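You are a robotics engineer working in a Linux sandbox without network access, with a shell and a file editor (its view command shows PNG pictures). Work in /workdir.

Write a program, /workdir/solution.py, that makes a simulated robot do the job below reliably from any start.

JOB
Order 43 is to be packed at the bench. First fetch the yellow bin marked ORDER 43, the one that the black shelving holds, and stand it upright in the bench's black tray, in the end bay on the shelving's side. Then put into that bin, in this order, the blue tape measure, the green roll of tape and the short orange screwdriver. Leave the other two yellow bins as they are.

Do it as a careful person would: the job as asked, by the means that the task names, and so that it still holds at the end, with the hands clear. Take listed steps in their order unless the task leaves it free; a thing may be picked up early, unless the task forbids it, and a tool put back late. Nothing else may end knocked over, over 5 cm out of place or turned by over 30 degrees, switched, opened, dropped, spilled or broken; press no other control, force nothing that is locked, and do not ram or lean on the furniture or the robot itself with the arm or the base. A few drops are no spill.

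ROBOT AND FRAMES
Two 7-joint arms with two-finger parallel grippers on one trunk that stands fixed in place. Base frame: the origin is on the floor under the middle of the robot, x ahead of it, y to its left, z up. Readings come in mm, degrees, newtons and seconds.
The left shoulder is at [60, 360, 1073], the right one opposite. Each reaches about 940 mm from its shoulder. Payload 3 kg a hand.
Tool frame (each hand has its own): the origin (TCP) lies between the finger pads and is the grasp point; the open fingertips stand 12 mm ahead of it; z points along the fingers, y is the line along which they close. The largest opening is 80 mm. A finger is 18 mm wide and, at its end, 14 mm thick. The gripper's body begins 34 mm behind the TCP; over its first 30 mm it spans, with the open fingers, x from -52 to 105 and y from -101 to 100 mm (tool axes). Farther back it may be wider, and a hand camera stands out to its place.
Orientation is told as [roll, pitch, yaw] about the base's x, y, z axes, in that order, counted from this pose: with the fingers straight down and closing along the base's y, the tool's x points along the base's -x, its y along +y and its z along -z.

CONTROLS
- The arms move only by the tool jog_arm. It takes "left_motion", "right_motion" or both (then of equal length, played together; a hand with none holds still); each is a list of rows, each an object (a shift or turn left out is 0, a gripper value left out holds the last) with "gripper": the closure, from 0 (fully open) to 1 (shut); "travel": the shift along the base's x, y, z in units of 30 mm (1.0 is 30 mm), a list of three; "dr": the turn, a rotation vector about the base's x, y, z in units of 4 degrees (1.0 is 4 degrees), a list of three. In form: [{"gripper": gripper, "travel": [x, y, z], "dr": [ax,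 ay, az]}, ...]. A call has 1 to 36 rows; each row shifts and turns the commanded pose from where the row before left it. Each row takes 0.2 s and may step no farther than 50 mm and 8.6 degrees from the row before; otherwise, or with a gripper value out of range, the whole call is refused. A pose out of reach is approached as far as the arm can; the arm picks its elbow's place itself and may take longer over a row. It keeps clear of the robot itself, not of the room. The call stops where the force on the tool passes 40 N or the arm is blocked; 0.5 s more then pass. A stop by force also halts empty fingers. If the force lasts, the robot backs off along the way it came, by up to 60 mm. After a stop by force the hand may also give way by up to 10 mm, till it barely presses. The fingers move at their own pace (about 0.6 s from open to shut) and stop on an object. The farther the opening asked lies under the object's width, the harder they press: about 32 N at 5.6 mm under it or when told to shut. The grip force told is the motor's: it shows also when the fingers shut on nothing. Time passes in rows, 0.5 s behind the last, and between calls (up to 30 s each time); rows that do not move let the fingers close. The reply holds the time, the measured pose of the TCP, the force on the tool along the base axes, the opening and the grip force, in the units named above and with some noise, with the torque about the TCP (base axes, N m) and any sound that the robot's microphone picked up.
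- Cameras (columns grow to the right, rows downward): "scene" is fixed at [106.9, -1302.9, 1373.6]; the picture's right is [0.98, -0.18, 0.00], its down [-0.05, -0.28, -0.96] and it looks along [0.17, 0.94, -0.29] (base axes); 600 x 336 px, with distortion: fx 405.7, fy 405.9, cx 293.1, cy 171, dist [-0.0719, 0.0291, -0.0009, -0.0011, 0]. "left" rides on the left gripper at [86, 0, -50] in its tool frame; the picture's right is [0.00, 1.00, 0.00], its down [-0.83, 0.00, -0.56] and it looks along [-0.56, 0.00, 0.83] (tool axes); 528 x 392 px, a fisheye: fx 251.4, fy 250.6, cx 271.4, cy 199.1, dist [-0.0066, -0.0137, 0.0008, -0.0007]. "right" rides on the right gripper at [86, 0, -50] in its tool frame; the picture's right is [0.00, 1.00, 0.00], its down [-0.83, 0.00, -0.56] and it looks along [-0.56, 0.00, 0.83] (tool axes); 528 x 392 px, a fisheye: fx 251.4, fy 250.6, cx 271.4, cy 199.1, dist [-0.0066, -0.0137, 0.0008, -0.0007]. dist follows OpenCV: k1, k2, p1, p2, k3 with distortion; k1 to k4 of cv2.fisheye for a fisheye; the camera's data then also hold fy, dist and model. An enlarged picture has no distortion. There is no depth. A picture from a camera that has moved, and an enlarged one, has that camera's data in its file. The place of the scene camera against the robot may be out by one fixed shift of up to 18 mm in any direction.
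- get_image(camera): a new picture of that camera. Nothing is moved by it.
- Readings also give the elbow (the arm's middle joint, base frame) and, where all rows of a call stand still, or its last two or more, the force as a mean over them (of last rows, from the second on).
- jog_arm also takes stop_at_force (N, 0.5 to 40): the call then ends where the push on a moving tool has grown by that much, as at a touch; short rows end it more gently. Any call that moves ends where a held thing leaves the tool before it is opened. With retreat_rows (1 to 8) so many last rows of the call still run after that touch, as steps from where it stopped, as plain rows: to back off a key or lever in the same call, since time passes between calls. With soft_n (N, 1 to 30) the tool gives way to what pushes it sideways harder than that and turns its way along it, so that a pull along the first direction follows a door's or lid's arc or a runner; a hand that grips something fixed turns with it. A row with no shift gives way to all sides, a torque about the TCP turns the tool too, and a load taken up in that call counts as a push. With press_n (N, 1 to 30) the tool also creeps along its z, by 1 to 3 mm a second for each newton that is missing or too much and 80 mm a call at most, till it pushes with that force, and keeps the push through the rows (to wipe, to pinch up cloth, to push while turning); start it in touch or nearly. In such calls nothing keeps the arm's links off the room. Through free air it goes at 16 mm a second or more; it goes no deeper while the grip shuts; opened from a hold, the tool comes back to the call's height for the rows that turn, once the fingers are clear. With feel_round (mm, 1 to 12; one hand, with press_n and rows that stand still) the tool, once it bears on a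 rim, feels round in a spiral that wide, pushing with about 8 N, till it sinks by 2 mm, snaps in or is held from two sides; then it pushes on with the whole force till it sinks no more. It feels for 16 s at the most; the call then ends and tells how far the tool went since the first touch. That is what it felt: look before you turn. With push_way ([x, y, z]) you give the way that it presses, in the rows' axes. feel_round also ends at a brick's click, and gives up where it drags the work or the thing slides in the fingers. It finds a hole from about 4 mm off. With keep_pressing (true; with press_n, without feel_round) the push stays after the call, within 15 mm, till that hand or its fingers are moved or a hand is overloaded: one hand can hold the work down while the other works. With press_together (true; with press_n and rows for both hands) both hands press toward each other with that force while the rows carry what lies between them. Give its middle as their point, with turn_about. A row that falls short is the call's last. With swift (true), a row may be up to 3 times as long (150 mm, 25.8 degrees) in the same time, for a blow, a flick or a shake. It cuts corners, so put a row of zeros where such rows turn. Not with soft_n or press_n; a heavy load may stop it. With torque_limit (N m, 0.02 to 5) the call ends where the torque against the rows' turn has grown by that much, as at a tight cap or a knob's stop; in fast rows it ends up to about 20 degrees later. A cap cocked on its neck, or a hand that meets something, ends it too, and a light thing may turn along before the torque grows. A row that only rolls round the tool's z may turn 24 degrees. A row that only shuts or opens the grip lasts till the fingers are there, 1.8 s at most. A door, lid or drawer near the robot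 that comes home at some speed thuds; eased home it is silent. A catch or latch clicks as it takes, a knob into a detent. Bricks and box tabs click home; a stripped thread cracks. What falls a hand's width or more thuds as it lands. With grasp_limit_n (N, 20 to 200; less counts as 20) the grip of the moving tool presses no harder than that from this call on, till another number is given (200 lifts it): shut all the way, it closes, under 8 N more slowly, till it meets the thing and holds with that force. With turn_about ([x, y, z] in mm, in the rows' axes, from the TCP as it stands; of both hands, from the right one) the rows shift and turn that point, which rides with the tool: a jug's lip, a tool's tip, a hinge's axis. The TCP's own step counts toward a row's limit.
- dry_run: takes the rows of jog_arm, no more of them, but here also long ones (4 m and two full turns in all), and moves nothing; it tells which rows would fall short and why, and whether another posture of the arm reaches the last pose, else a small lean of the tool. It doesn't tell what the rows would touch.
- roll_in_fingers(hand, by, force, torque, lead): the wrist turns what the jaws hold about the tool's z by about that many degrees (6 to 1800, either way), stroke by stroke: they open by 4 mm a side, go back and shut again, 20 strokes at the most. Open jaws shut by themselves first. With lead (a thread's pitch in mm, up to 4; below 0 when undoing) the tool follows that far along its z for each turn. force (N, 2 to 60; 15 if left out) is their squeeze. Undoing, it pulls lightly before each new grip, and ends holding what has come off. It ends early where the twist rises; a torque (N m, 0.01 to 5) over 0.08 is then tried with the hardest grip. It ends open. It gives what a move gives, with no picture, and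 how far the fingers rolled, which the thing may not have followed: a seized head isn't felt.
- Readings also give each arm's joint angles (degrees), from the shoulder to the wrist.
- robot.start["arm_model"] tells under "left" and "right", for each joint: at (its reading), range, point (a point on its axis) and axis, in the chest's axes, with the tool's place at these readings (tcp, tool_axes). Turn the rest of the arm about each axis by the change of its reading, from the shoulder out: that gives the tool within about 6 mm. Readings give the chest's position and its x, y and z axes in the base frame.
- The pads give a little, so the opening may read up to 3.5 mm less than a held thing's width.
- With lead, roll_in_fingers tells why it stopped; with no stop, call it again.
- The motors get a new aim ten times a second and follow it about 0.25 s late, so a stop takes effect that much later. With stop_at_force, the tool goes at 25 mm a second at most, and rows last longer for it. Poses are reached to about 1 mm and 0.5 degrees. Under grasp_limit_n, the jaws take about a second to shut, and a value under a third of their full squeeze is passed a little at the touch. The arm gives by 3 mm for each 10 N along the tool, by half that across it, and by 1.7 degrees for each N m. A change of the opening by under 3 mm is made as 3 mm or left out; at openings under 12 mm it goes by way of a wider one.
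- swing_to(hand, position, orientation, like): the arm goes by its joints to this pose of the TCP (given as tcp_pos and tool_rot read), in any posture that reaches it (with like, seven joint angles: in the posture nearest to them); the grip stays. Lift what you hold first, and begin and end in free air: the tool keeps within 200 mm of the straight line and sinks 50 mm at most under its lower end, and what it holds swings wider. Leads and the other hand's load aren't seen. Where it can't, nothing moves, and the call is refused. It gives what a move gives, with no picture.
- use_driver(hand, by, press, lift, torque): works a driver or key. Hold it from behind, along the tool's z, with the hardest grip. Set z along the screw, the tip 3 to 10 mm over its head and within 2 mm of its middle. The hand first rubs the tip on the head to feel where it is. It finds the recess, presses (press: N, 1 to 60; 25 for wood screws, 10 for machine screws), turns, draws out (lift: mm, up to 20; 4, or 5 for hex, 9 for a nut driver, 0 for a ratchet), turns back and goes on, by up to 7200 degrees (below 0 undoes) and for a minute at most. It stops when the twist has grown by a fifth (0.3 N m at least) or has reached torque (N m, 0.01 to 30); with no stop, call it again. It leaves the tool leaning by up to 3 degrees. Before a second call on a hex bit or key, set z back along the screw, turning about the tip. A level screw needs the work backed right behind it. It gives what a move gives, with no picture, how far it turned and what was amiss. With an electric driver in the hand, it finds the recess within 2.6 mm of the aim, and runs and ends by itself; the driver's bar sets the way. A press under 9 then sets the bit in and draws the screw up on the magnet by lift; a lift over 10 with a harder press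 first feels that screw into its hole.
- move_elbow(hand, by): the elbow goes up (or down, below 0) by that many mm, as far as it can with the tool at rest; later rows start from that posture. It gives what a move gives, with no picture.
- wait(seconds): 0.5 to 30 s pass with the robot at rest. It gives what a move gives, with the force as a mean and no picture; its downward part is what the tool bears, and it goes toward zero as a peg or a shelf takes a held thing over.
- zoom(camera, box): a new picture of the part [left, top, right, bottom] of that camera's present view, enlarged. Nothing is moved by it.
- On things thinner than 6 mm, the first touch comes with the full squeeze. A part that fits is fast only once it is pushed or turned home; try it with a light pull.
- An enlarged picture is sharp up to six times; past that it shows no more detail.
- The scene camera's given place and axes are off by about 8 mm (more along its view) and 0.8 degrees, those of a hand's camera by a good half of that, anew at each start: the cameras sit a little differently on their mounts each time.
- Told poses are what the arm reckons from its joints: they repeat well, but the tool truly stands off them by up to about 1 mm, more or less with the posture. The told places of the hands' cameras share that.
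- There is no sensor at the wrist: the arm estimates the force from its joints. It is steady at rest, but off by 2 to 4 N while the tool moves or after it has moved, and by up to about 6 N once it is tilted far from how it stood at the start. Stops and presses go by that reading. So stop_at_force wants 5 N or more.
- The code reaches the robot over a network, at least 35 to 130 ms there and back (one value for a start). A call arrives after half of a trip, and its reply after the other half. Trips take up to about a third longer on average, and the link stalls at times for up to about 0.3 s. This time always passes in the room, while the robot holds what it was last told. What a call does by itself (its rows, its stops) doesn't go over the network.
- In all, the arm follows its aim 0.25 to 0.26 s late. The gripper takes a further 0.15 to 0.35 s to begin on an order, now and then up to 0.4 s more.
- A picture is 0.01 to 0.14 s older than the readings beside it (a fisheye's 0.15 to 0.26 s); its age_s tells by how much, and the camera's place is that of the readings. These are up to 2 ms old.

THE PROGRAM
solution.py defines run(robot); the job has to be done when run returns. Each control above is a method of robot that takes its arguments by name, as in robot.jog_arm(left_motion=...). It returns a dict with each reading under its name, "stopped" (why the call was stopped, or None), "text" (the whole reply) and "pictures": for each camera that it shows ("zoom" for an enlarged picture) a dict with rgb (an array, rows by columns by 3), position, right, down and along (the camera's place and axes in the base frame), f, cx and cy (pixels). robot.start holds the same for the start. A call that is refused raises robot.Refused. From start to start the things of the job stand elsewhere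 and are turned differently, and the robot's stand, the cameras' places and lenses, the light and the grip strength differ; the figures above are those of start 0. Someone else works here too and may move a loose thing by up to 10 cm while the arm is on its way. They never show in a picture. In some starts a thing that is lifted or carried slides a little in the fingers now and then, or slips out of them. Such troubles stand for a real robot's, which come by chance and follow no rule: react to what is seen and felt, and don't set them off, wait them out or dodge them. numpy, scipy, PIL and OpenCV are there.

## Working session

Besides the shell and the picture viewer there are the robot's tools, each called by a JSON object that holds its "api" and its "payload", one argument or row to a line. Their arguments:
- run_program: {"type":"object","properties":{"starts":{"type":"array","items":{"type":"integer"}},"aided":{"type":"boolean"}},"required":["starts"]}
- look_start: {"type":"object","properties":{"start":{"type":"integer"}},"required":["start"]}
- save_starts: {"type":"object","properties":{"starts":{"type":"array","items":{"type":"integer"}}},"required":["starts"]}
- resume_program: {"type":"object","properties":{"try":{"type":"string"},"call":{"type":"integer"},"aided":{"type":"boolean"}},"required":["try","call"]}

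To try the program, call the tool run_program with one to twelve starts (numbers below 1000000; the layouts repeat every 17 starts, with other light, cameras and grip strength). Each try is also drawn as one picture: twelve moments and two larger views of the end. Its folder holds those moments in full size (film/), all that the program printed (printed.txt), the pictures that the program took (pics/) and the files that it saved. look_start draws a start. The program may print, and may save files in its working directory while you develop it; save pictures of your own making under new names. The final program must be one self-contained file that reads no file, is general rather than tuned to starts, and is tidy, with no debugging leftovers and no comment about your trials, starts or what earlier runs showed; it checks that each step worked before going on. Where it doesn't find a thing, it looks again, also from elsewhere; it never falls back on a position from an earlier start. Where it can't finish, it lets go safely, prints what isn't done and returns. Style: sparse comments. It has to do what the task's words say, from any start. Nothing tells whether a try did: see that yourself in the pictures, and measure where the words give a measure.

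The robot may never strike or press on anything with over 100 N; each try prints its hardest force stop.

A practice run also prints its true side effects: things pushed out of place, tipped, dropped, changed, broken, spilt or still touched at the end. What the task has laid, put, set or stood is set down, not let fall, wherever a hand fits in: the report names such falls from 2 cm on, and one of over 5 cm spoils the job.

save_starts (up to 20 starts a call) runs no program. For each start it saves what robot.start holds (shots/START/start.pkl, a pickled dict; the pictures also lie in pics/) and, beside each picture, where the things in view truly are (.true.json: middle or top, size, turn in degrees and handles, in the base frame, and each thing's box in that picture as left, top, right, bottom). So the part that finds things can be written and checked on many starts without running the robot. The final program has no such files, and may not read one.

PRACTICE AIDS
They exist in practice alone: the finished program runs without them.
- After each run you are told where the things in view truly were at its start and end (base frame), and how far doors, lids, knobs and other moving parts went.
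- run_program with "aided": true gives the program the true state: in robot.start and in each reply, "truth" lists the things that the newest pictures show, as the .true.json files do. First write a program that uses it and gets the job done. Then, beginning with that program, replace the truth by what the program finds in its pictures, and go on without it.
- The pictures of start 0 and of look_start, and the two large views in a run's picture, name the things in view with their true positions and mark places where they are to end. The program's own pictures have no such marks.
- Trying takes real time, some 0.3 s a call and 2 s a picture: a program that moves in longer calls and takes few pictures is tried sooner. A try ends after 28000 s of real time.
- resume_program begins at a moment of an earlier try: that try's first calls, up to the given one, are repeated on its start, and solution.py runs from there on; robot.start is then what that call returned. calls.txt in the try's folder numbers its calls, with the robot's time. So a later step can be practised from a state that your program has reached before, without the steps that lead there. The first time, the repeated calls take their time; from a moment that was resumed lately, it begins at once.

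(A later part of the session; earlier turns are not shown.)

```bash
cd /workdir; cat src/f_plan.py src/e_rig.py
```

```text
# ---------------------------------------------------------------- the workplace and the ways through it

HOVER = 90.     # how far before a grasp the hand stops to look
LOOSE = 12.     # how far the fingers open to let go inside the bin


@dataclass
class Pick:
    hand: str
    hover: np.ndarray   # the posture from which the fingers go in
    grasp: np.ndarray   # the tool's pose
    held: np.ndarray    # the thing's pose in the shut fingers
    width: float
    direct: bool        # whether the thing can go into the bin in this grip
    cost: float


class Cell:
    """What is known of the workplace, and plans for it."""

    def __init__(self, rig):
        self.rig = rig
        self.bay = None
        self.other_bins = []
        self.lying = {}     # thing: (spot, index of its rest)

    def pose_of(self, thing):
        spot, rest = self.lying[thing]
        return spot @ thing.rests[rest][0]

    def in_bay_axes(self, T):
        return np.linalg.inv(self.bay) @ T

    def bay_point(self, x, y, z):
        return placed(self.bay, [(x, y, z)])[0]

    def floor_under(self, point):
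        x, y, _ = point - self.bay[:3, 3]
        return max((b[2] for a, b in TOPS if a[0] < x < b[0] and a[1] < y < b[1]), default=DECK)

    def gaps(self, balls, skip=None):
        """How far the balls are from the things around and from the tops below."""
        boxes, tops = [box for T in self.other_bins for box in boxes_at(T, BIN_OUTLINE)], []
        if self.bay is not None:
            boxes += boxes_at(self.bay, FITTINGS)
            tops += boxes_at(self.bay, TOPS)
        if BIN in self.lying and skip is not BIN:
            boxes += boxes_at(self.pose_of(BIN), BIN_WALLS)
        items = [balls_at(self.pose_of(item), item.balls) for item in ITEMS if item in self.lying and item is not skip]
        around = np.minimum(box_gaps(balls, boxes), ball_gaps(balls, np.vstack([NO_BALLS, *items])))
        return around.min(-1), box_gaps(balls, tops).min(-1)

    def room(self, hand, q, tool_balls, skip=None, other_arm=NO_BALLS):
        arm = self.rig.arms[hand]
        tool = balls_at(arm.pose(q), tool_balls)
        balls = np.concatenate([arm.balls(q)[..., 3:, :] + [0, 0, 0, 10], tool], -2)
        around, below = self.gaps(balls, skip)
        own = ball_gaps(tool, beads(arm.shoulder - [0, 0, 300], arm.shoulder, 90)).min(-1)
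        return np.min([around, own, ball_gaps(balls, other_arm).min(-1)], 0), below

    def way(self, hand, goal, tool_balls, skip=None):
        """Postures that lead to the goal, as low and directly as the room allows."""
        arm, start = self.rig.arms[hand], self.rig.joints(hand)
        ends, other = arm.pose(np.array([start, goal])), OTHER[hand]
        other_arm = np.vstack([self.rig.arms[other].balls(self.rig.joints(other)) + [0, 0, 0, 20],
                               balls_at(self.rig.tool(other), beads((0, -60, -60), (0, 60, -60), 100))])
        wanted = min(30., .8 * np.min(self.room(hand, np.array([start, goal]), tool_balls, skip, other_arm)) - 1)
        legs = int(np.ceil(max(np.abs(goal - start).max() / 70, distance(*ends) / 250, .1)))
        line = np.linspace(start, goal, legs + 1)
        first, last = ends[:, :3, 3]
        best = -np.inf, None
        # The hand is raised and drawn in on its way, and does its turning over the whole of it or a part.
        detours = itertools.product((0, 40, 80, 130, 200, 300), (0, 70, 150), ((0, 1), (.7, 1), (0, .3)))
        for lift, pull, part in sorted(detours, key=lambda way: way[0] + way[1] / 2 - 20 * np.ptp(way[2])):
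            places = first + np.linspace(*part, legs + 1)[:, None] * (last - first)
            inward = (arm.shoulder + [300, 0, 0] - places) * [1, 1, 0]
            places += pull * inward / np.maximum(np.linalg.norm(inward, axis=1, keepdims=True), 150)
            places[:, 2] = np.maximum(places[:, 2], min(first[2], last[2]) + lift)
            way = np.vstack([start, arm.solve(line, pose(places, arm.pose(line)[:, :3, :3]), 12, SWING_BEND)[0], goal])
            way = way[np.r_[True, np.abs(np.diff(way[:-1], axis=0)).max(1) > 3, True]]
            if len(way) > 2 and np.abs(way[-1] - way[-2]).max() < 3:
                way = np.delete(way, -2, 0)
            dense = np.vstack([np.linspace(a, b, int(np.abs(b - a).max() / 2.5) + 3) for a, b in zip(way, way[1:])])
            room = np.min(self.room(hand, dense, tool_balls, skip, other_arm))
            if room > best[0]:
                best = room, way[1:]
            if room >= wanted:
                break
        if best[0] < min(wanted, 6.):
            raise Trouble(f'no free way for the {hand} arm')
        return best[1]

    def posture(self, hand, goals, tool_balls, costs=0., skip=None, least=25.):
        """The best free posture for any of the goals."""
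        arm = self.rig.arms[hand]
        q, index = arm.postures(goals)
        if len(q):
            room = np.minimum(*self.room(hand, q, tool_balls, skip))
            cost = (np.broadcast_to(costs, len(goals))[index] + arm.strain(q) + np.maximum(least + 25 - room, 0) / 10
                    + np.abs(q - self.rig.joints(hand)).max(1) / 100 + 1e3 * ((room < least) | (q[:, 3] < SWING_BEND)))
            if cost.min() < 1e3:
                return q[cost.argmin()]
        raise Trouble(f'no free posture for the {hand} arm')

    def outlook(self, hand, point, yaws, pitches, distances, opening=80):
        """A posture in which the camera looks at the point; earlier values are preferred."""
        yaw, pitch, away = grid(yaws, pitches, distances)
        camera = self.rig.cameras[hand]
        goals = tool_pose((0, 0, 0), yaw, pitch)
        goals[:, :3, 3] = point - placed(goals, (camera[:3, 3] + away[:, None] * camera[:3, 2])[:, None])[:, 0]
        order = grid(*(range(len(values)) for values in (yaws, pitches, distances))).sum(0)
        return self.posture(hand, goals, hand_balls(opening), order)

    def approaches(self, hand, grasps, costs, tool_balls, skip):
        """The cheapest grasp that the arm can go straight into: its index, the posture before it, its cost."""
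        arm, best = self.rig.arms[hand], (None, None, np.inf)
        order = np.argsort(costs)
        for chunk in np.array_split(order, len(order) // 100 + 1):
            if not len(chunk) or costs[chunk[0]] > best[2]:
                break
            q, index = arm.postures(grasps[chunk])
            if not len(q):
                continue
            index = chunk[index]
            way, good = arm.follow(q, backed(grasps[index], HOVER))
            around, below = np.min(self.room(hand, way, tool_balls, skip), -1)
            stay = np.abs(way[:, -1] - self.rig.joints(hand)).max(1)
            cost = (costs[index] + arm.strain(way).max(1) + np.maximum(25 - around, 0) ** 2 / 40
                    + np.minimum(stay, 30) / 15 + stay / 200)
            stretched = way[:, -1, 3] < SWING_BEND - 8 * (stay < 25)
            cost[~good | stretched | (around < 4) | (below < 2)] = np.inf
            if cost.min() < best[2]:
                best = index[cost.argmin()], way[cost.argmin(), -1], cost.min()
        return best

    def pick(self, hand, item, direct):
        """The best way for this hand to take the item: fit for the bin if direct, else any."""
        spot, rest = self.lying[item]
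        T, holds = self.pose_of(item), np.array(item.rests[rest][1], float)
        holds = holds[holds[:, 5] > 0] if direct else holds
        least, best, most = item.pitches
        skews = [0] if direct or len(holds) > 12 else np.arange(-50, 51, 10)
        pitches = np.arange(least, most + 1, 5) if direct else np.arange(-20, 51, 10)
        which, skew, pitch, roll = grid(range(len(holds)), skews, pitches, [0] if direct else [0, -8, 8])
        x, height, yaw, width, cost, _ = holds[which.astype(int)].T
        places = np.c_[x, 0 * x, height + np.abs(roll) / 2]
        seat = pose(np.negative(item.seat))
        grasps = spot @ tool_pose(places, yaw + skew, pitch, roll) @ seat
        slack = ball_gaps(balls_at(grasps, hand_balls(80)), balls_at(T, item.balls)).min(-1)
        around, below = self.gaps(balls_at(grasps, hand_balls(80)), item)
        cost = cost + (skew / 12) ** 2 + np.abs(roll) / 2 + ((pitch - best) / 18) ** 2 + np.maximum(8 - slack, 0)
        usable = np.flatnonzero((slack > 2.5) & (around > 4) & (below > 2))
        index, hover, total = self.approaches(hand, grasps[usable], cost[usable], hand_balls(80), item)
        if index is None:
            return None
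        k = usable[index]
        square = spot @ tool_pose(places[k], yaw[k], pitch[k], roll[k]) @ seat
        return Pick(hand, hover, grasps[k], np.linalg.inv(square) @ T, width[k], direct, total)

    def best_pick(self, item, hand_there=None):
        """A grip that suits the bin if one is easy; the left hand goes on with an item once it has come for it."""
        begun = hand_there == 'left' and self.pick('left', item, False)
        if begun:
            return begun
        direct = self.pick('right', item, True)
        if direct and direct.cost < 14:
            return direct
        picks = [pick for pick in (self.pick(hand, item, False) for hand in OTHER) if pick]
        if direct and not any(pick.cost < direct.cost - 6 for pick in picks):
            return direct
        if not picks:
            raise Trouble(f'the {item.name} lies where no hand can take it')
        return min(picks, key=lambda pick: pick.cost)

    def handover(self, item, pick):
        """Where on the deck to set the held item so that the right hand can take it for the bin."""
        spot, rest = self.lying[item]
        grasp = self.pose_of(item) @ np.linalg.inv(pick.held)
        x, y, spin = grid((270, 310, 350), np.arange(150, 400, 40), np.arange(-180, 180, 30))
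        spots = pose(placed(self.bay, np.c_[x, y, np.full(len(x), DECK)]), turn(spin) @ spot[:3, :3])
        goals = spots @ np.linalg.inv(spot) @ grasp
        around = self.gaps(balls_at(goals, np.vstack([hand_balls(80), balls_at(pick.held, item.balls)])), item)[0]
        cost = np.abs(spin) / 60 + distance(spots, spot) / 150 + np.maximum(45 - around, 0) / 4
        tried = 0
        try:
            for k in np.argsort(cost):
                index, hover, total = self.approaches(pick.hand, goals[[k]], cost[[k]], hand_balls(80), item)
                if index is None or total > cost[k] + 6 + tried / 10:
                    continue
                self.lying[item] = spots[k], rest
                onward = self.pick('right', item, True)
                if onward and onward.cost < 7 + tried / 5 and onward.hover[3] > SWING_BEND + 8:
                    return goals[k], hover, spots[k]
                tried += 1
        finally:
            self.lying[item] = spot, rest
        raise Trouble(f'no place to hand the {item.name} over')

    def drop(self, item, held, width):
        """The tool's poses over the bin and lowest in it, and how far above the lowest the item should touch."""
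        T = self.pose_of(BIN)
        side = np.sign(T[1, 1])
        along, pitch, aside, height = grid(item.slots, np.arange(0, 31, 2.5), range(-4, 37, 2), range(32, 80, 2))
        goals = T @ tool_pose(np.c_[along, -side * aside, height], 90 * side, pitch)
        walls = boxes_at(T, BIN_WALLS)
        load = balls_at(goals @ held, item.balls)
        hand = balls_at(shifted(goals, 4 * UP), hand_balls(min(width + LOOSE, 80)))
        gap = (load[..., 2] - load[..., 3]).min(-1) - T[2, 3] - BIN_FLOOR
        room = np.minimum(box_gaps(hand, walls).min(-1), box_gaps(load, walls).min(-1) + 2)
        lean = np.degrees(np.arccos(np.abs((goals @ held)[:, 2, :3]).max(-1).clip(0, 1)))
        cost = np.abs(gap + 6) / 2 + np.maximum(9 - room, 0) ** 2 / 8 + 1e3 * (room < 4)
        cost += lean / (2 if item is TAPE_MEASURE else 4) + np.abs(along - item.slots[0]) / 8
        best = cost.argmin()
        if cost[best] >= 1e3:
            raise Trouble(f'the {item.name} does not fit into the bin as it is held')
        inward = side * T[:3, 1] * min(aside[best], 16)
        return shifted(goals[best], inward + (BIN_TOP + 25 - gap[best]) * UP), goals[best], -gap[best]


# ---------------------------------------------------------------- the robot

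class Rig:
    """The robot's controls, in poses."""

    def __init__(self, robot):
        self.robot, self.state = robot, robot.start
        self.arms = {hand: Arm(robot.start, hand) for hand in OTHER}
        self.cameras = {hand: np.linalg.inv(self.tool(hand)) @ camera_frame(robot.start['pictures'][hand])
                        for hand in OTHER}
        self.gains = {hand: white_balance(robot.start['pictures'][hand]['rgb']) for hand in OTHER}
        self.mounts = {hand: np.zeros(6) for hand in OTHER}

    def joints(self, hand):
        return np.array(self.state[f'{hand}_joint angles'])

    def tool(self, hand):
        axes = Rotation.from_euler('xyz', self.state[f'{hand}_tool_rot'], degrees=True).as_matrix()
        return pose(self.state[f'{hand}_tcp_pos'], axes @ DOWN)

    def opening(self, hand):
        return self.state[f'{hand}_grip_width']

    def play(self, hand, rows, **options):
        for first in range(0, len(rows), 36):
            self.state = self.robot.jog_arm(**{f'{hand}_motion': rows[first:first + 36]}, **options)
            if self.state['stopped']:
                return False
        return True

    def jog(self, hand, goal, step=20., touch=None):
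        """Goes straight to the goal; False if it was stopped on the way."""
        now = self.tool(hand)
        shift, swing = (goal - now)[:3, 3], rotation_between(now, goal)
        count = int(np.ceil(max(np.linalg.norm(shift) / step, np.linalg.norm(swing) / 4, 1)))
        row = {'travel': (shift / count / 30).tolist(), 'dr': (swing / count / 4).tolist()}
        return self.play(hand, [row] * count, **({'stop_at_force': touch} if touch else {}))

    def swing(self, hand, q, halvings=2):
        """Goes by the joints to the posture; False if it was stopped or ended elsewhere."""
        goal = self.arms[hand].pose(q)
        angles = Rotation.from_matrix(goal[:3, :3] @ DOWN).as_euler('xyz', degrees=True)
        try:
            self.state = self.robot.swing_to(hand=hand, position=goal[:3, 3].tolist(),
                                             orientation=angles.tolist(), like=q.tolist())
        except self.robot.Refused:
            if halvings:
                return self.swing(hand, (self.joints(hand) + q) / 2, halvings - 1) and self.swing(hand, q, halvings - 1)
            self.jog(hand, goal)
        return not self.state['stopped'] and distance(self.tool(hand), goal) < 20

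    def grip(self, hand, opening):
        self.play(hand, [{'gripper': float(np.clip(1 - opening / 80, 0, 1))}] * 3)

    def shot(self, hand, load=NO_BALLS):
        self.state = self.robot.wait(seconds=.5)
        picture = self.robot.get_image(camera=hand)['pictures'][hand]
        picture = dict(picture, rgb=np.minimum(picture['rgb'] * self.gains[hand], 255))
        return Shot(picture, self.tool(hand), self.opening(hand), self.mounts[hand], load)
```

```bash
cd /workdir; cat src/a_geo.py src/b_things.py src/c_arm.py
```

```text
"""Packs order 43: fetches its bin from the shelving into the tray and fills it. Units: mm and degrees."""
import itertools
from dataclasses import dataclass

import cv2
import numpy as np
from scipy.spatial.transform import Rotation

DECK, TRAY, SHELF = 826., 814., 998.
DOWN = np.diag([-1., 1., -1.])
UP = np.array([0., 0., 1.])
OTHER = {'left': 'right', 'right': 'left'}


class Trouble(Exception):
    """A step that did not work."""


# ---------------------------------------------------------------- geometry

def turn(yaw=0., pitch=0., roll=0.):
    angles = np.stack(np.broadcast_arrays(pitch, roll, yaw), -1)
    return Rotation.from_euler('yxz', angles, degrees=True).as_matrix()


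def pose(position=(0., 0., 0.), axes=np.eye(3)):
    position = np.asarray(position, float)
    T = np.zeros(np.broadcast_shapes(position.shape[:-1], axes.shape[:-2]) + (4, 4))
    T[..., :3, :3], T[..., :3, 3], T[..., 3, 3] = axes, position, 1
    return T


def tool_pose(position, yaw=0., pitch=0., roll=0.):
    """Fingers down; a positive pitch raises the camera's side."""
    return pose(position, turn(yaw, pitch, roll) @ DOWN)


def shifted(T, by):
    return pose(by) @ T


def backed(T, by):
    return T @ pose([0, 0, -by])


def placed(T, points):
    return np.asarray(points, float) @ T[..., :3, :3].swapaxes(-1, -2) + T[..., None, :3, 3]


def heading(T):
    return np.degrees(np.arctan2(T[..., 1, 0], T[..., 0, 0]))


def wrapped(angle):
    return (angle + 180) % 360 - 180


def rotation_between(A, B):
    return Rotation.from_matrix(B[..., :3, :3] @ A[..., :3, :3].swapaxes(-1, -2)).as_rotvec(degrees=True)


def distance(A, B):
    return np.linalg.norm(A[..., :3, 3] - B[..., :3, 3], axis=-1)


def grid(*values):
    return np.array(list(itertools.product(*values)), float).T


def beads(a, b, radius, pitch=None):
    """A row of balls [x, y, z, radius] from a to b."""
    count = int(np.ceil(np.linalg.norm(np.subtract(b, a)) / (pitch or 1.4 * radius))) + 1
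    return np.c_[np.linspace(a, b, count), np.full(count, radius)]


def circle(radius, count=20):
    angle = np.linspace(0, 2 * np.pi, count, endpoint=False)
    return radius * np.c_[np.cos(angle), np.sin(angle)]


def balls_at(T, balls):
    centres = placed(T, balls[:, :3])
    return np.concatenate([centres, np.broadcast_to(balls[:, 3:], centres.shape[:-1] + (1,))], -1)


def boxes_at(T, corners):
    return [(np.linalg.inv(T @ pose(np.add(a, b) / 2)), np.abs(np.subtract(b, a)) / 2) for a, b in corners]


def box_gaps(balls, boxes):
    """The distance of each ball from the nearest box."""
    points = np.ascontiguousarray(balls[..., :3].reshape(-1, 3).T, np.float32)
    nearest = np.full(points.shape[1], 1e3, np.float32)
    for inverse, half in boxes:
        inverse = inverse.astype(np.float32)
        out = np.abs(inverse[:3, :3] @ points + inverse[:3, 3:]) - half[:, None].astype(np.float32)
        nearest = np.minimum(nearest, np.sqrt((np.maximum(out, 0) ** 2).sum(0)) + np.minimum(out.max(0), 0))
    return nearest.reshape(balls.shape[:-1]) - balls[..., 3]


def ball_gaps(balls, others):
    """The distance of each ball from the nearest of the others."""
    nearest = np.full(balls.shape[:-1], 1e3, np.float32)
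    x, y, z = np.moveaxis(balls[..., :3], -1, 0).astype(np.float32)
    for a, b, c, radius in np.asarray(others, np.float32):
        nearest = np.minimum(nearest, np.sqrt((x - a) ** 2 + (y - b) ** 2 + (z - c) ** 2) - radius)
    return nearest - balls[..., 3]


# ---------------------------------------------------------------- the things

@dataclass(eq=False)
class Thing:
    name: str
    colour: str
    radius: float
    pieces: list        # convex parts as a camera sees them
    balls: np.ndarray   # its bulk
    rests: list         # per way of lying: its pose over a spot, and its holds
    slots: tuple = ()   # where along the bin it may go, the best first
    seat: tuple = (0, 0, 0)     # where in the tool a hold comes to lie
    pitches: tuple = ()         # of the tool when it takes the thing for the bin: least, best, most


def piece(corners, coloured=True, anchor=(0, 0, 0)):
    """A convex part; the part with the nearer anchor hides the other."""
    return np.vstack([anchor, corners]), coloured


def block(a, b):
    return grid(*zip(a, b)).T


def prism(outline, y0, y1):
    return np.array([(x, y, z) for x, z in outline for y in (y0, y1)], float)


def lathe(*rings):
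    return np.vstack([np.c_[np.full(16, x), circle(radius, 16) * [1, .9]] for x, radius in rings])


def puck(radius, z0, z1):
    return np.array([(x, y, z) for x, y in circle(radius, 28) for z in (z0, z1)])


def bin_pieces():
    side = [(-118, 0), (94, 0), (125, 25), (134.5, 69), (117.5, 126), (-116, 126)]
    half = [62.5 + z / 31 for _, z in side]
    parts = [[(x, sign * y, z) for (x, z), y in zip(side[:4], half) for sign in (1, -1)],
             [(x, sign * y, z) for (x, z), y in ((side[0], half[0]), (side[5], half[5])) for sign in (1, -1)],
             block((-134.5, -70.5, 116), (-116, 70.5, 126)), block((-118, -66.5, 0), (92, 66.5, 6))]
    for sign in (1, -1):
        parts.append([(x, sign * (y - inset), z) for (x, z), y in zip(side, half) for inset in (0, 3)])
        parts.append(block((-134.5, sign * 60, 116), (117.5, sign * 70.5, 126)))
    return [piece(part) for part in parts]


def tape_measure_pieces():
    disc = circle(26) + [-1.5, 1]
    button = placed(pose((21.4, 0, 27.3), turn(0, 38)), puck(1, -1.2, 1.2) * [9.2, 7.8, 1])
    return [piece(prism([*circle(34) * [1, .94] - .5, (34, -32), (-33, -32)], -15.7, 15.7), False),
            piece(prism(disc, 15.7, 18.3), True, (0, 31, 0)), piece(prism(disc, -15.7, -18.3), True, (0, -31, 0)),
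            piece(block((-21, -18.3, -11), (17.5, -18.6, 11)), False, (0, -33, 0)),
            piece(block((-12, 18.3, -18), (9, 19.7, 25.5)), False, (0, 33, 0)), piece(button, True, (21, 0, 27))]


def screwdriver_pieces():
    cap, neck = (-38, 17.6), (-6.3, 12.8)
    return [piece(lathe((-45.5, 9), (-42.7, 14.4), cap), True, (-68, 0, 0)),
            piece(lathe(cap, (-25, 17.5), neck), False, (-10, 0, 0)),
            piece(lathe(neck, (.6, 13.8), (4.3, 13.2)), True, (-2, 0, 0)),
            piece(lathe((4.3, 3), (47.5, 3)), False, (10, 0, 0))]


# A hold: its x and height over the spot, the tool's yaw, the width gripped, a cost, and whether it suits the bin.
FLAT_HOLDS = [(0, 19, yaw, 67 if yaw % 180 == 0 else 71, yaw % 180 / 30, True) for yaw in (0, 90, 180, 270)]
TAPE_MEASURE = Thing(
    'tape measure', 'blue', 52, tape_measure_pieces(),
    np.array([(x, 0, z, 16) for x, z in circle(18, 10)] + [(x, 0, -22, 11) for x in (-24, 0, 24)]),
    [(pose((0, 0, 33.3)), [(x, 52, yaw, 32, abs(x) / 3, x == 0) for x in (0, -12, 12) for yaw in (0, 180)]
      + [(0, 36, yaw, 70, 14, False) for yaw in (90, 270)]),
     (pose((0, 0, 16), turn(0, 0, 90)), FLAT_HOLDS), (pose((0, 0, 16), turn(0, 0, -90)), FLAT_HOLDS)],
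    slots=(75, 62, 50), pitches=(5, 15, 25))
ROLL = Thing(
    'roll of tape', 'green', 34, [piece(puck(31, -9.5, 9.5)), piece(puck(18, 9.5, 9.6), False, (0, 0, 1)),
                                  piece(puck(18, -9.5, -9.6), False, (0, 0, -1))],
    np.array([(x, y, 0, 9.5) for x, y in circle(21.5, 16)]),
    [(pose((0, 0, 9.5)), [(0, 9.5, yaw, 62, 0, True) for yaw in range(0, 360, 10)]),
     (pose((0, 0, 31), turn(0, 0, 90)), [(0, 42, yaw, 19, 0, True) for yaw in (0, 180)])],
    slots=(-9,), seat=(-4, 0, 9), pitches=(-15, 10, 35))
SCREWDRIVER = Thing(
    'screwdriver', 'orange', 52, screwdriver_pieces(),
    np.vstack([[(-30, 0, 0, 17), (-22, 0, 0, 17), (-12, 0, 0, 14), (-4, 0, 0, 12)],
               beads((10, 0, -1), (44, 0, -4), 3.5)]),
    [(pose((0, 0, 15.5), turn(0, 5)), [(x, 19, yaw, width, cost, yaw == 0 and cost == 0) for yaw in (0, 180)
                                       for x, width, cost in ((-26, 35, 0), (-15, 32, 4), (-2, 27, 9))])],
    slots=(-9,), pitches=(-15, 10, 25))
ITEMS = (TAPE_MEASURE, ROLL, SCREWDRIVER)

# The bin's x points to its low front; its origin lies under its middle.
BIN = Thing('bin', 'yellow', 165, bin_pieces(),
            np.array([(x, y, z, 14) for x, y, z in grid(np.linspace(-104, 120, 5), (-57, 57), (14, 64, 113)).T]),
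            [(pose(), [])])
BIN_OUTLINE = [((-134.5, -71, 0), (134.5, 71, 127))]
BIN_WALLS = [((-134, -71, 0), (-118, 71, 127)), ((128, -71, 0), (134, 71, 70)), ((108, -71, 0), (134, 71, 20))] + [
    ((-134, sign * inner, 0), (front, sign * 71, top))
    for sign in (1, -1) for inner, front, top in ((59, 134, 60), (61, 130, 120), (68, 122, 127))]
BIN_FLOOR, BIN_TOP = 4., 127.
BIN_GRIP = np.array([-120., 0., 100.])      # on the back wall, under its lip
BIN_HELD = np.linalg.inv(tool_pose(BIN_GRIP + [-1, 0, 1], 90, 0, -2))

# The fixed furniture, from the floor under the middle of the end bay.
TOPS = [((-230, -135, 700), (520, 1100, TRAY)), ((167, -135, 700), (520, 1100, DECK)),
        ((-230, 430, 700), (520, 1100, DECK)), ((-230, -135, 700), (520, -85, DECK)),
        ((-230, -135, 700), (-166, 1100, DECK)), ((168, -66, 700), (243, 70, 836)),
        ((-755, -900, 940), (125, -430, SHELF))]
FITTINGS = [((395, -130, DECK), (490, 45, 1185)), ((350, -115, DECK), (400, -35, 1000)),
            ((310, -85, DECK), (360, -35, 880)), ((-160, 690, DECK), (250, 1100, 930)),
            ((-755, -900, 1391), (125, -430, 1450)),
            ((80, -475, 0), (125, -430, 1450)), ((-755, -475, 0), (-710, -430, 1450))]


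# ---------------------------------------------------------------- the arms

# link, then a ball about the right shoulder with all joints at zero; the left arm is its mirror image
LINK_BALLS = np.array([
    (0, 0, -60, 0, 60), (0, 0, 0, -120, 62), (0, 0, 0, -180, 62),
    (1, 0, 65, 0, 60), (1, 0, 25, 70, 58), (1, 0, 0, 120, 58), (1, 0, 0, 170, 58),
    (2, 0, 0, 216, 58), (2, 25, 25, 265, 55), (2, 82, 60, 316, 54), (2, 82, 20, 316, 54),
    (3, 82, -20, 316, 54), (3, 82, -60, 316, 54), (3, 30, -25, 365, 55), (3, 0, 0, 411, 57),
    (4, 0, 0, 460, 56), (4, 0, 10, 495, 48), (4, 0, 52, 530, 40), (4, 0, 80, 570, 32), (4, 0, 88, 610, 32),
    (4, 0, 92, 650, 34), (4, 0, 82, 700, 48), (4, 0, 35, 700, 50),
    (5, 0, -9, 700, 50), (5, -45, 0, 690, 48), (5, -88, 0, 655, 46), (5, -88, 0, 705, 46), (5, -88, 0, 740, 46)])
PALM_BALLS = np.vstack(
    [beads((0, -84, -54), (0, 84, -54), 18), beads((0, -78, -86), (0, 78, -86), 23),
     beads((0, 0, -140), (0, 0, -170), 45, 30), beads((34, 0, -118), (-34, 0, -118), 10, 68),
     beads((30, 0, -95), (78, 0, -75), 6), beads((-45, 0, -51), (-45, 0, -74), 8), [(93, 0, -60, 16)],
     [(x, y, z, 5) for x, z in ((95, -49), (82, -58), (104, -62), (91, -71)) for y in (-8, 8)]]
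    + [beads((x, -96, -40), (x, 96, -40), 6, 24) for x in (-11, 11)])
NO_BALLS = np.zeros((0, 4))
SWING_BEND = 44.    # a straighter elbow leaves a swing's end too near to the edge of reach


def finger_balls(opening):
    one = np.array([(-3, 7, 5, 7), (3, 7, 5, 7), (0, 10, -8, 10), (0, 12, -24, 11)]) + [0, opening / 2, 0, 0]
    return np.vstack([one, one * [1, -1, 1, 1]])


def hand_balls(opening):
    return np.vstack([finger_balls(opening), PALM_BALLS])


class Arm:
    """Kinematics of one arm, for many postures at once."""

    def __init__(self, start, hand):
        model = start['arm_model'][hand]
        chest = pose(start['chest position'], np.array(start['chest axes']).T)
        self.at = np.array(model['at'])
        self.low, self.high = np.array(model['range']).T + [[8, 8, 8, 29, 8, 8, 6], [-8, -8, -8, -8, -8, -6, -6]]
        self.points = placed(chest, model['point'])
        self.axes = np.array(model['axis']) @ chest[:3, :3].T
        self.axes /= np.linalg.norm(self.axes, axis=1, keepdims=True)
        self.twists = np.zeros((7, 4, 4))
        self.twists[:, :3, :3] = np.cross(np.eye(3), self.axes[:, None])
        self.twists[:, :3, 3] = np.cross(self.points, self.axes)
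        self.tool = chest @ pose(model['tcp'], Rotation.from_matrix(np.array(model['tool_axes']).T).as_matrix())
        self.shoulder, self.side = self.points[0], np.sign(self.axes[0, 2])
        self.links = LINK_BALLS[:, 0]
        at_zero = np.linalg.inv(self.frames(np.zeros(7)))[self.links]
        self.link_points = placed(at_zero, (self.shoulder + LINK_BALLS[:, 1:4] * [1, self.side, 1])[:, None])

    def frames(self, q):
        angle = np.radians(q - self.at)[..., None, None]
        steps = np.eye(4) + np.sin(angle) * self.twists + (1 - np.cos(angle)) * (self.twists @ self.twists)
        for i in range(1, 7):
            steps[..., i, :, :] = steps[..., i - 1, :, :] @ steps[..., i, :, :]
        return steps

    def pose(self, q):
        return self.frames(q)[..., 6, :, :] @ self.tool

    def balls(self, q):
        centres = placed(self.frames(q)[..., self.links, :, :], self.link_points)[..., 0, :]
        return np.concatenate([centres, np.broadcast_to(LINK_BALLS[:, 4:], centres.shape[:-1] + (1,))], -1)

    def solve(self, q, goals, rounds=30, bend=0.):
        """The postures nearest to q that reach the goals, and whether they do; bend is the elbow's least."""
        low = np.r_[self.low[:3], max(self.low[3], bend), self.low[4:]]
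        for _ in range(rounds):
            F = self.frames(q)
            T = F[:, 6] @ self.tool
            axes = (F[..., :3, :3] @ self.axes[..., None])[..., 0]
            levers = T[:, None, :3, 3] - placed(F, self.points[:, None])[:, :, 0]
            Jt = np.concatenate([np.cross(axes, levers) / 1000, axes], -1)
            miss = np.c_[(goals - T)[..., :3, 3] / 1000, np.radians(rotation_between(T, goals))]
            step = np.degrees(Jt @ np.linalg.solve(Jt.swapaxes(1, 2) @ Jt + 1e-4 * np.eye(6), miss[..., None]))[..., 0]
            longest = np.abs(step).max(1, keepdims=True)
            q = np.clip(q + step * 15 / np.maximum(longest, 15), low, self.high)
            if longest.max() < .02:
                break
        T = self.pose(q)
        return q, (distance(T, goals) < .5) & (np.linalg.norm(rotation_between(T, goals), axis=-1) < .3)

    def postures(self, goals, swivels=(0, -40, 40)):
        """Elbow-up postures for the goals, with the index of the goal that each one reaches."""
        index = np.repeat(np.arange(len(goals)), len(swivels))
        goals, swivel = goals[index], np.tile(swivels, len(index) // len(swivels))
        wrist = backed(goals, 210)[:, :3, 3] - self.shoulder
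        far = np.hypot(wrist[:, 0], wrist[:, 1])
        q = np.zeros((len(goals), 7))
        q[:, 0] = np.degrees(np.arctan2(wrist[:, 1], wrist[:, 0])) * self.side - swivel
        q[:, 2] = swivel
        q[:, 1] = np.interp(far, [300, 800], [-30, 70]) - np.degrees(np.arctan2(wrist[:, 2], far))
        q[:, 3] = np.interp(far, [300, 600, 800], [160, 105, 45])
        q[:, 5] = np.minimum(q[:, 1] + q[:, 3], 165)
        local = self.pose(q)[:, :3, :3].swapaxes(1, 2) @ goals[:, :3, :3]
        middle = (self.low[6] + self.high[6]) / 2
        q[:, 6] = middle + wrapped(heading(local) * np.sign(self.axes[6] @ self.tool[:3, 2]) - middle)
        q, good = self.solve(np.clip(q, self.low, self.high), goals)
        return q[good], index[good]

    def follow(self, q, goals, steps=3):
        """The postures on the straight way from q to the goals, and whether the way can be gone."""
        first = self.pose(q)
        swing = rotation_between(first, goals)
        way, good = [q], np.ones(len(q), bool)
        for part in np.linspace(0, 1, steps + 1)[1:]:
            axes = Rotation.from_rotvec(part * swing, degrees=True).as_matrix() @ first[:, :3, :3]
            q, reached = self.solve(q, pose((first + part * (goals - first))[:, :3, 3], axes), 8)
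            way.append(q)
            good &= reached
        return np.stack(way, 1), good

    def strain(self, q):
        """A cost for postures near the joints' ends or with the elbow turned aside."""
        room = np.minimum(q - self.low, self.high - q)
        return (np.maximum(12 - room, 0) ** 2).sum(-1) / 30 + (q[..., 2] / 40) ** 2 + (q[..., 4] / 80) ** 2
```

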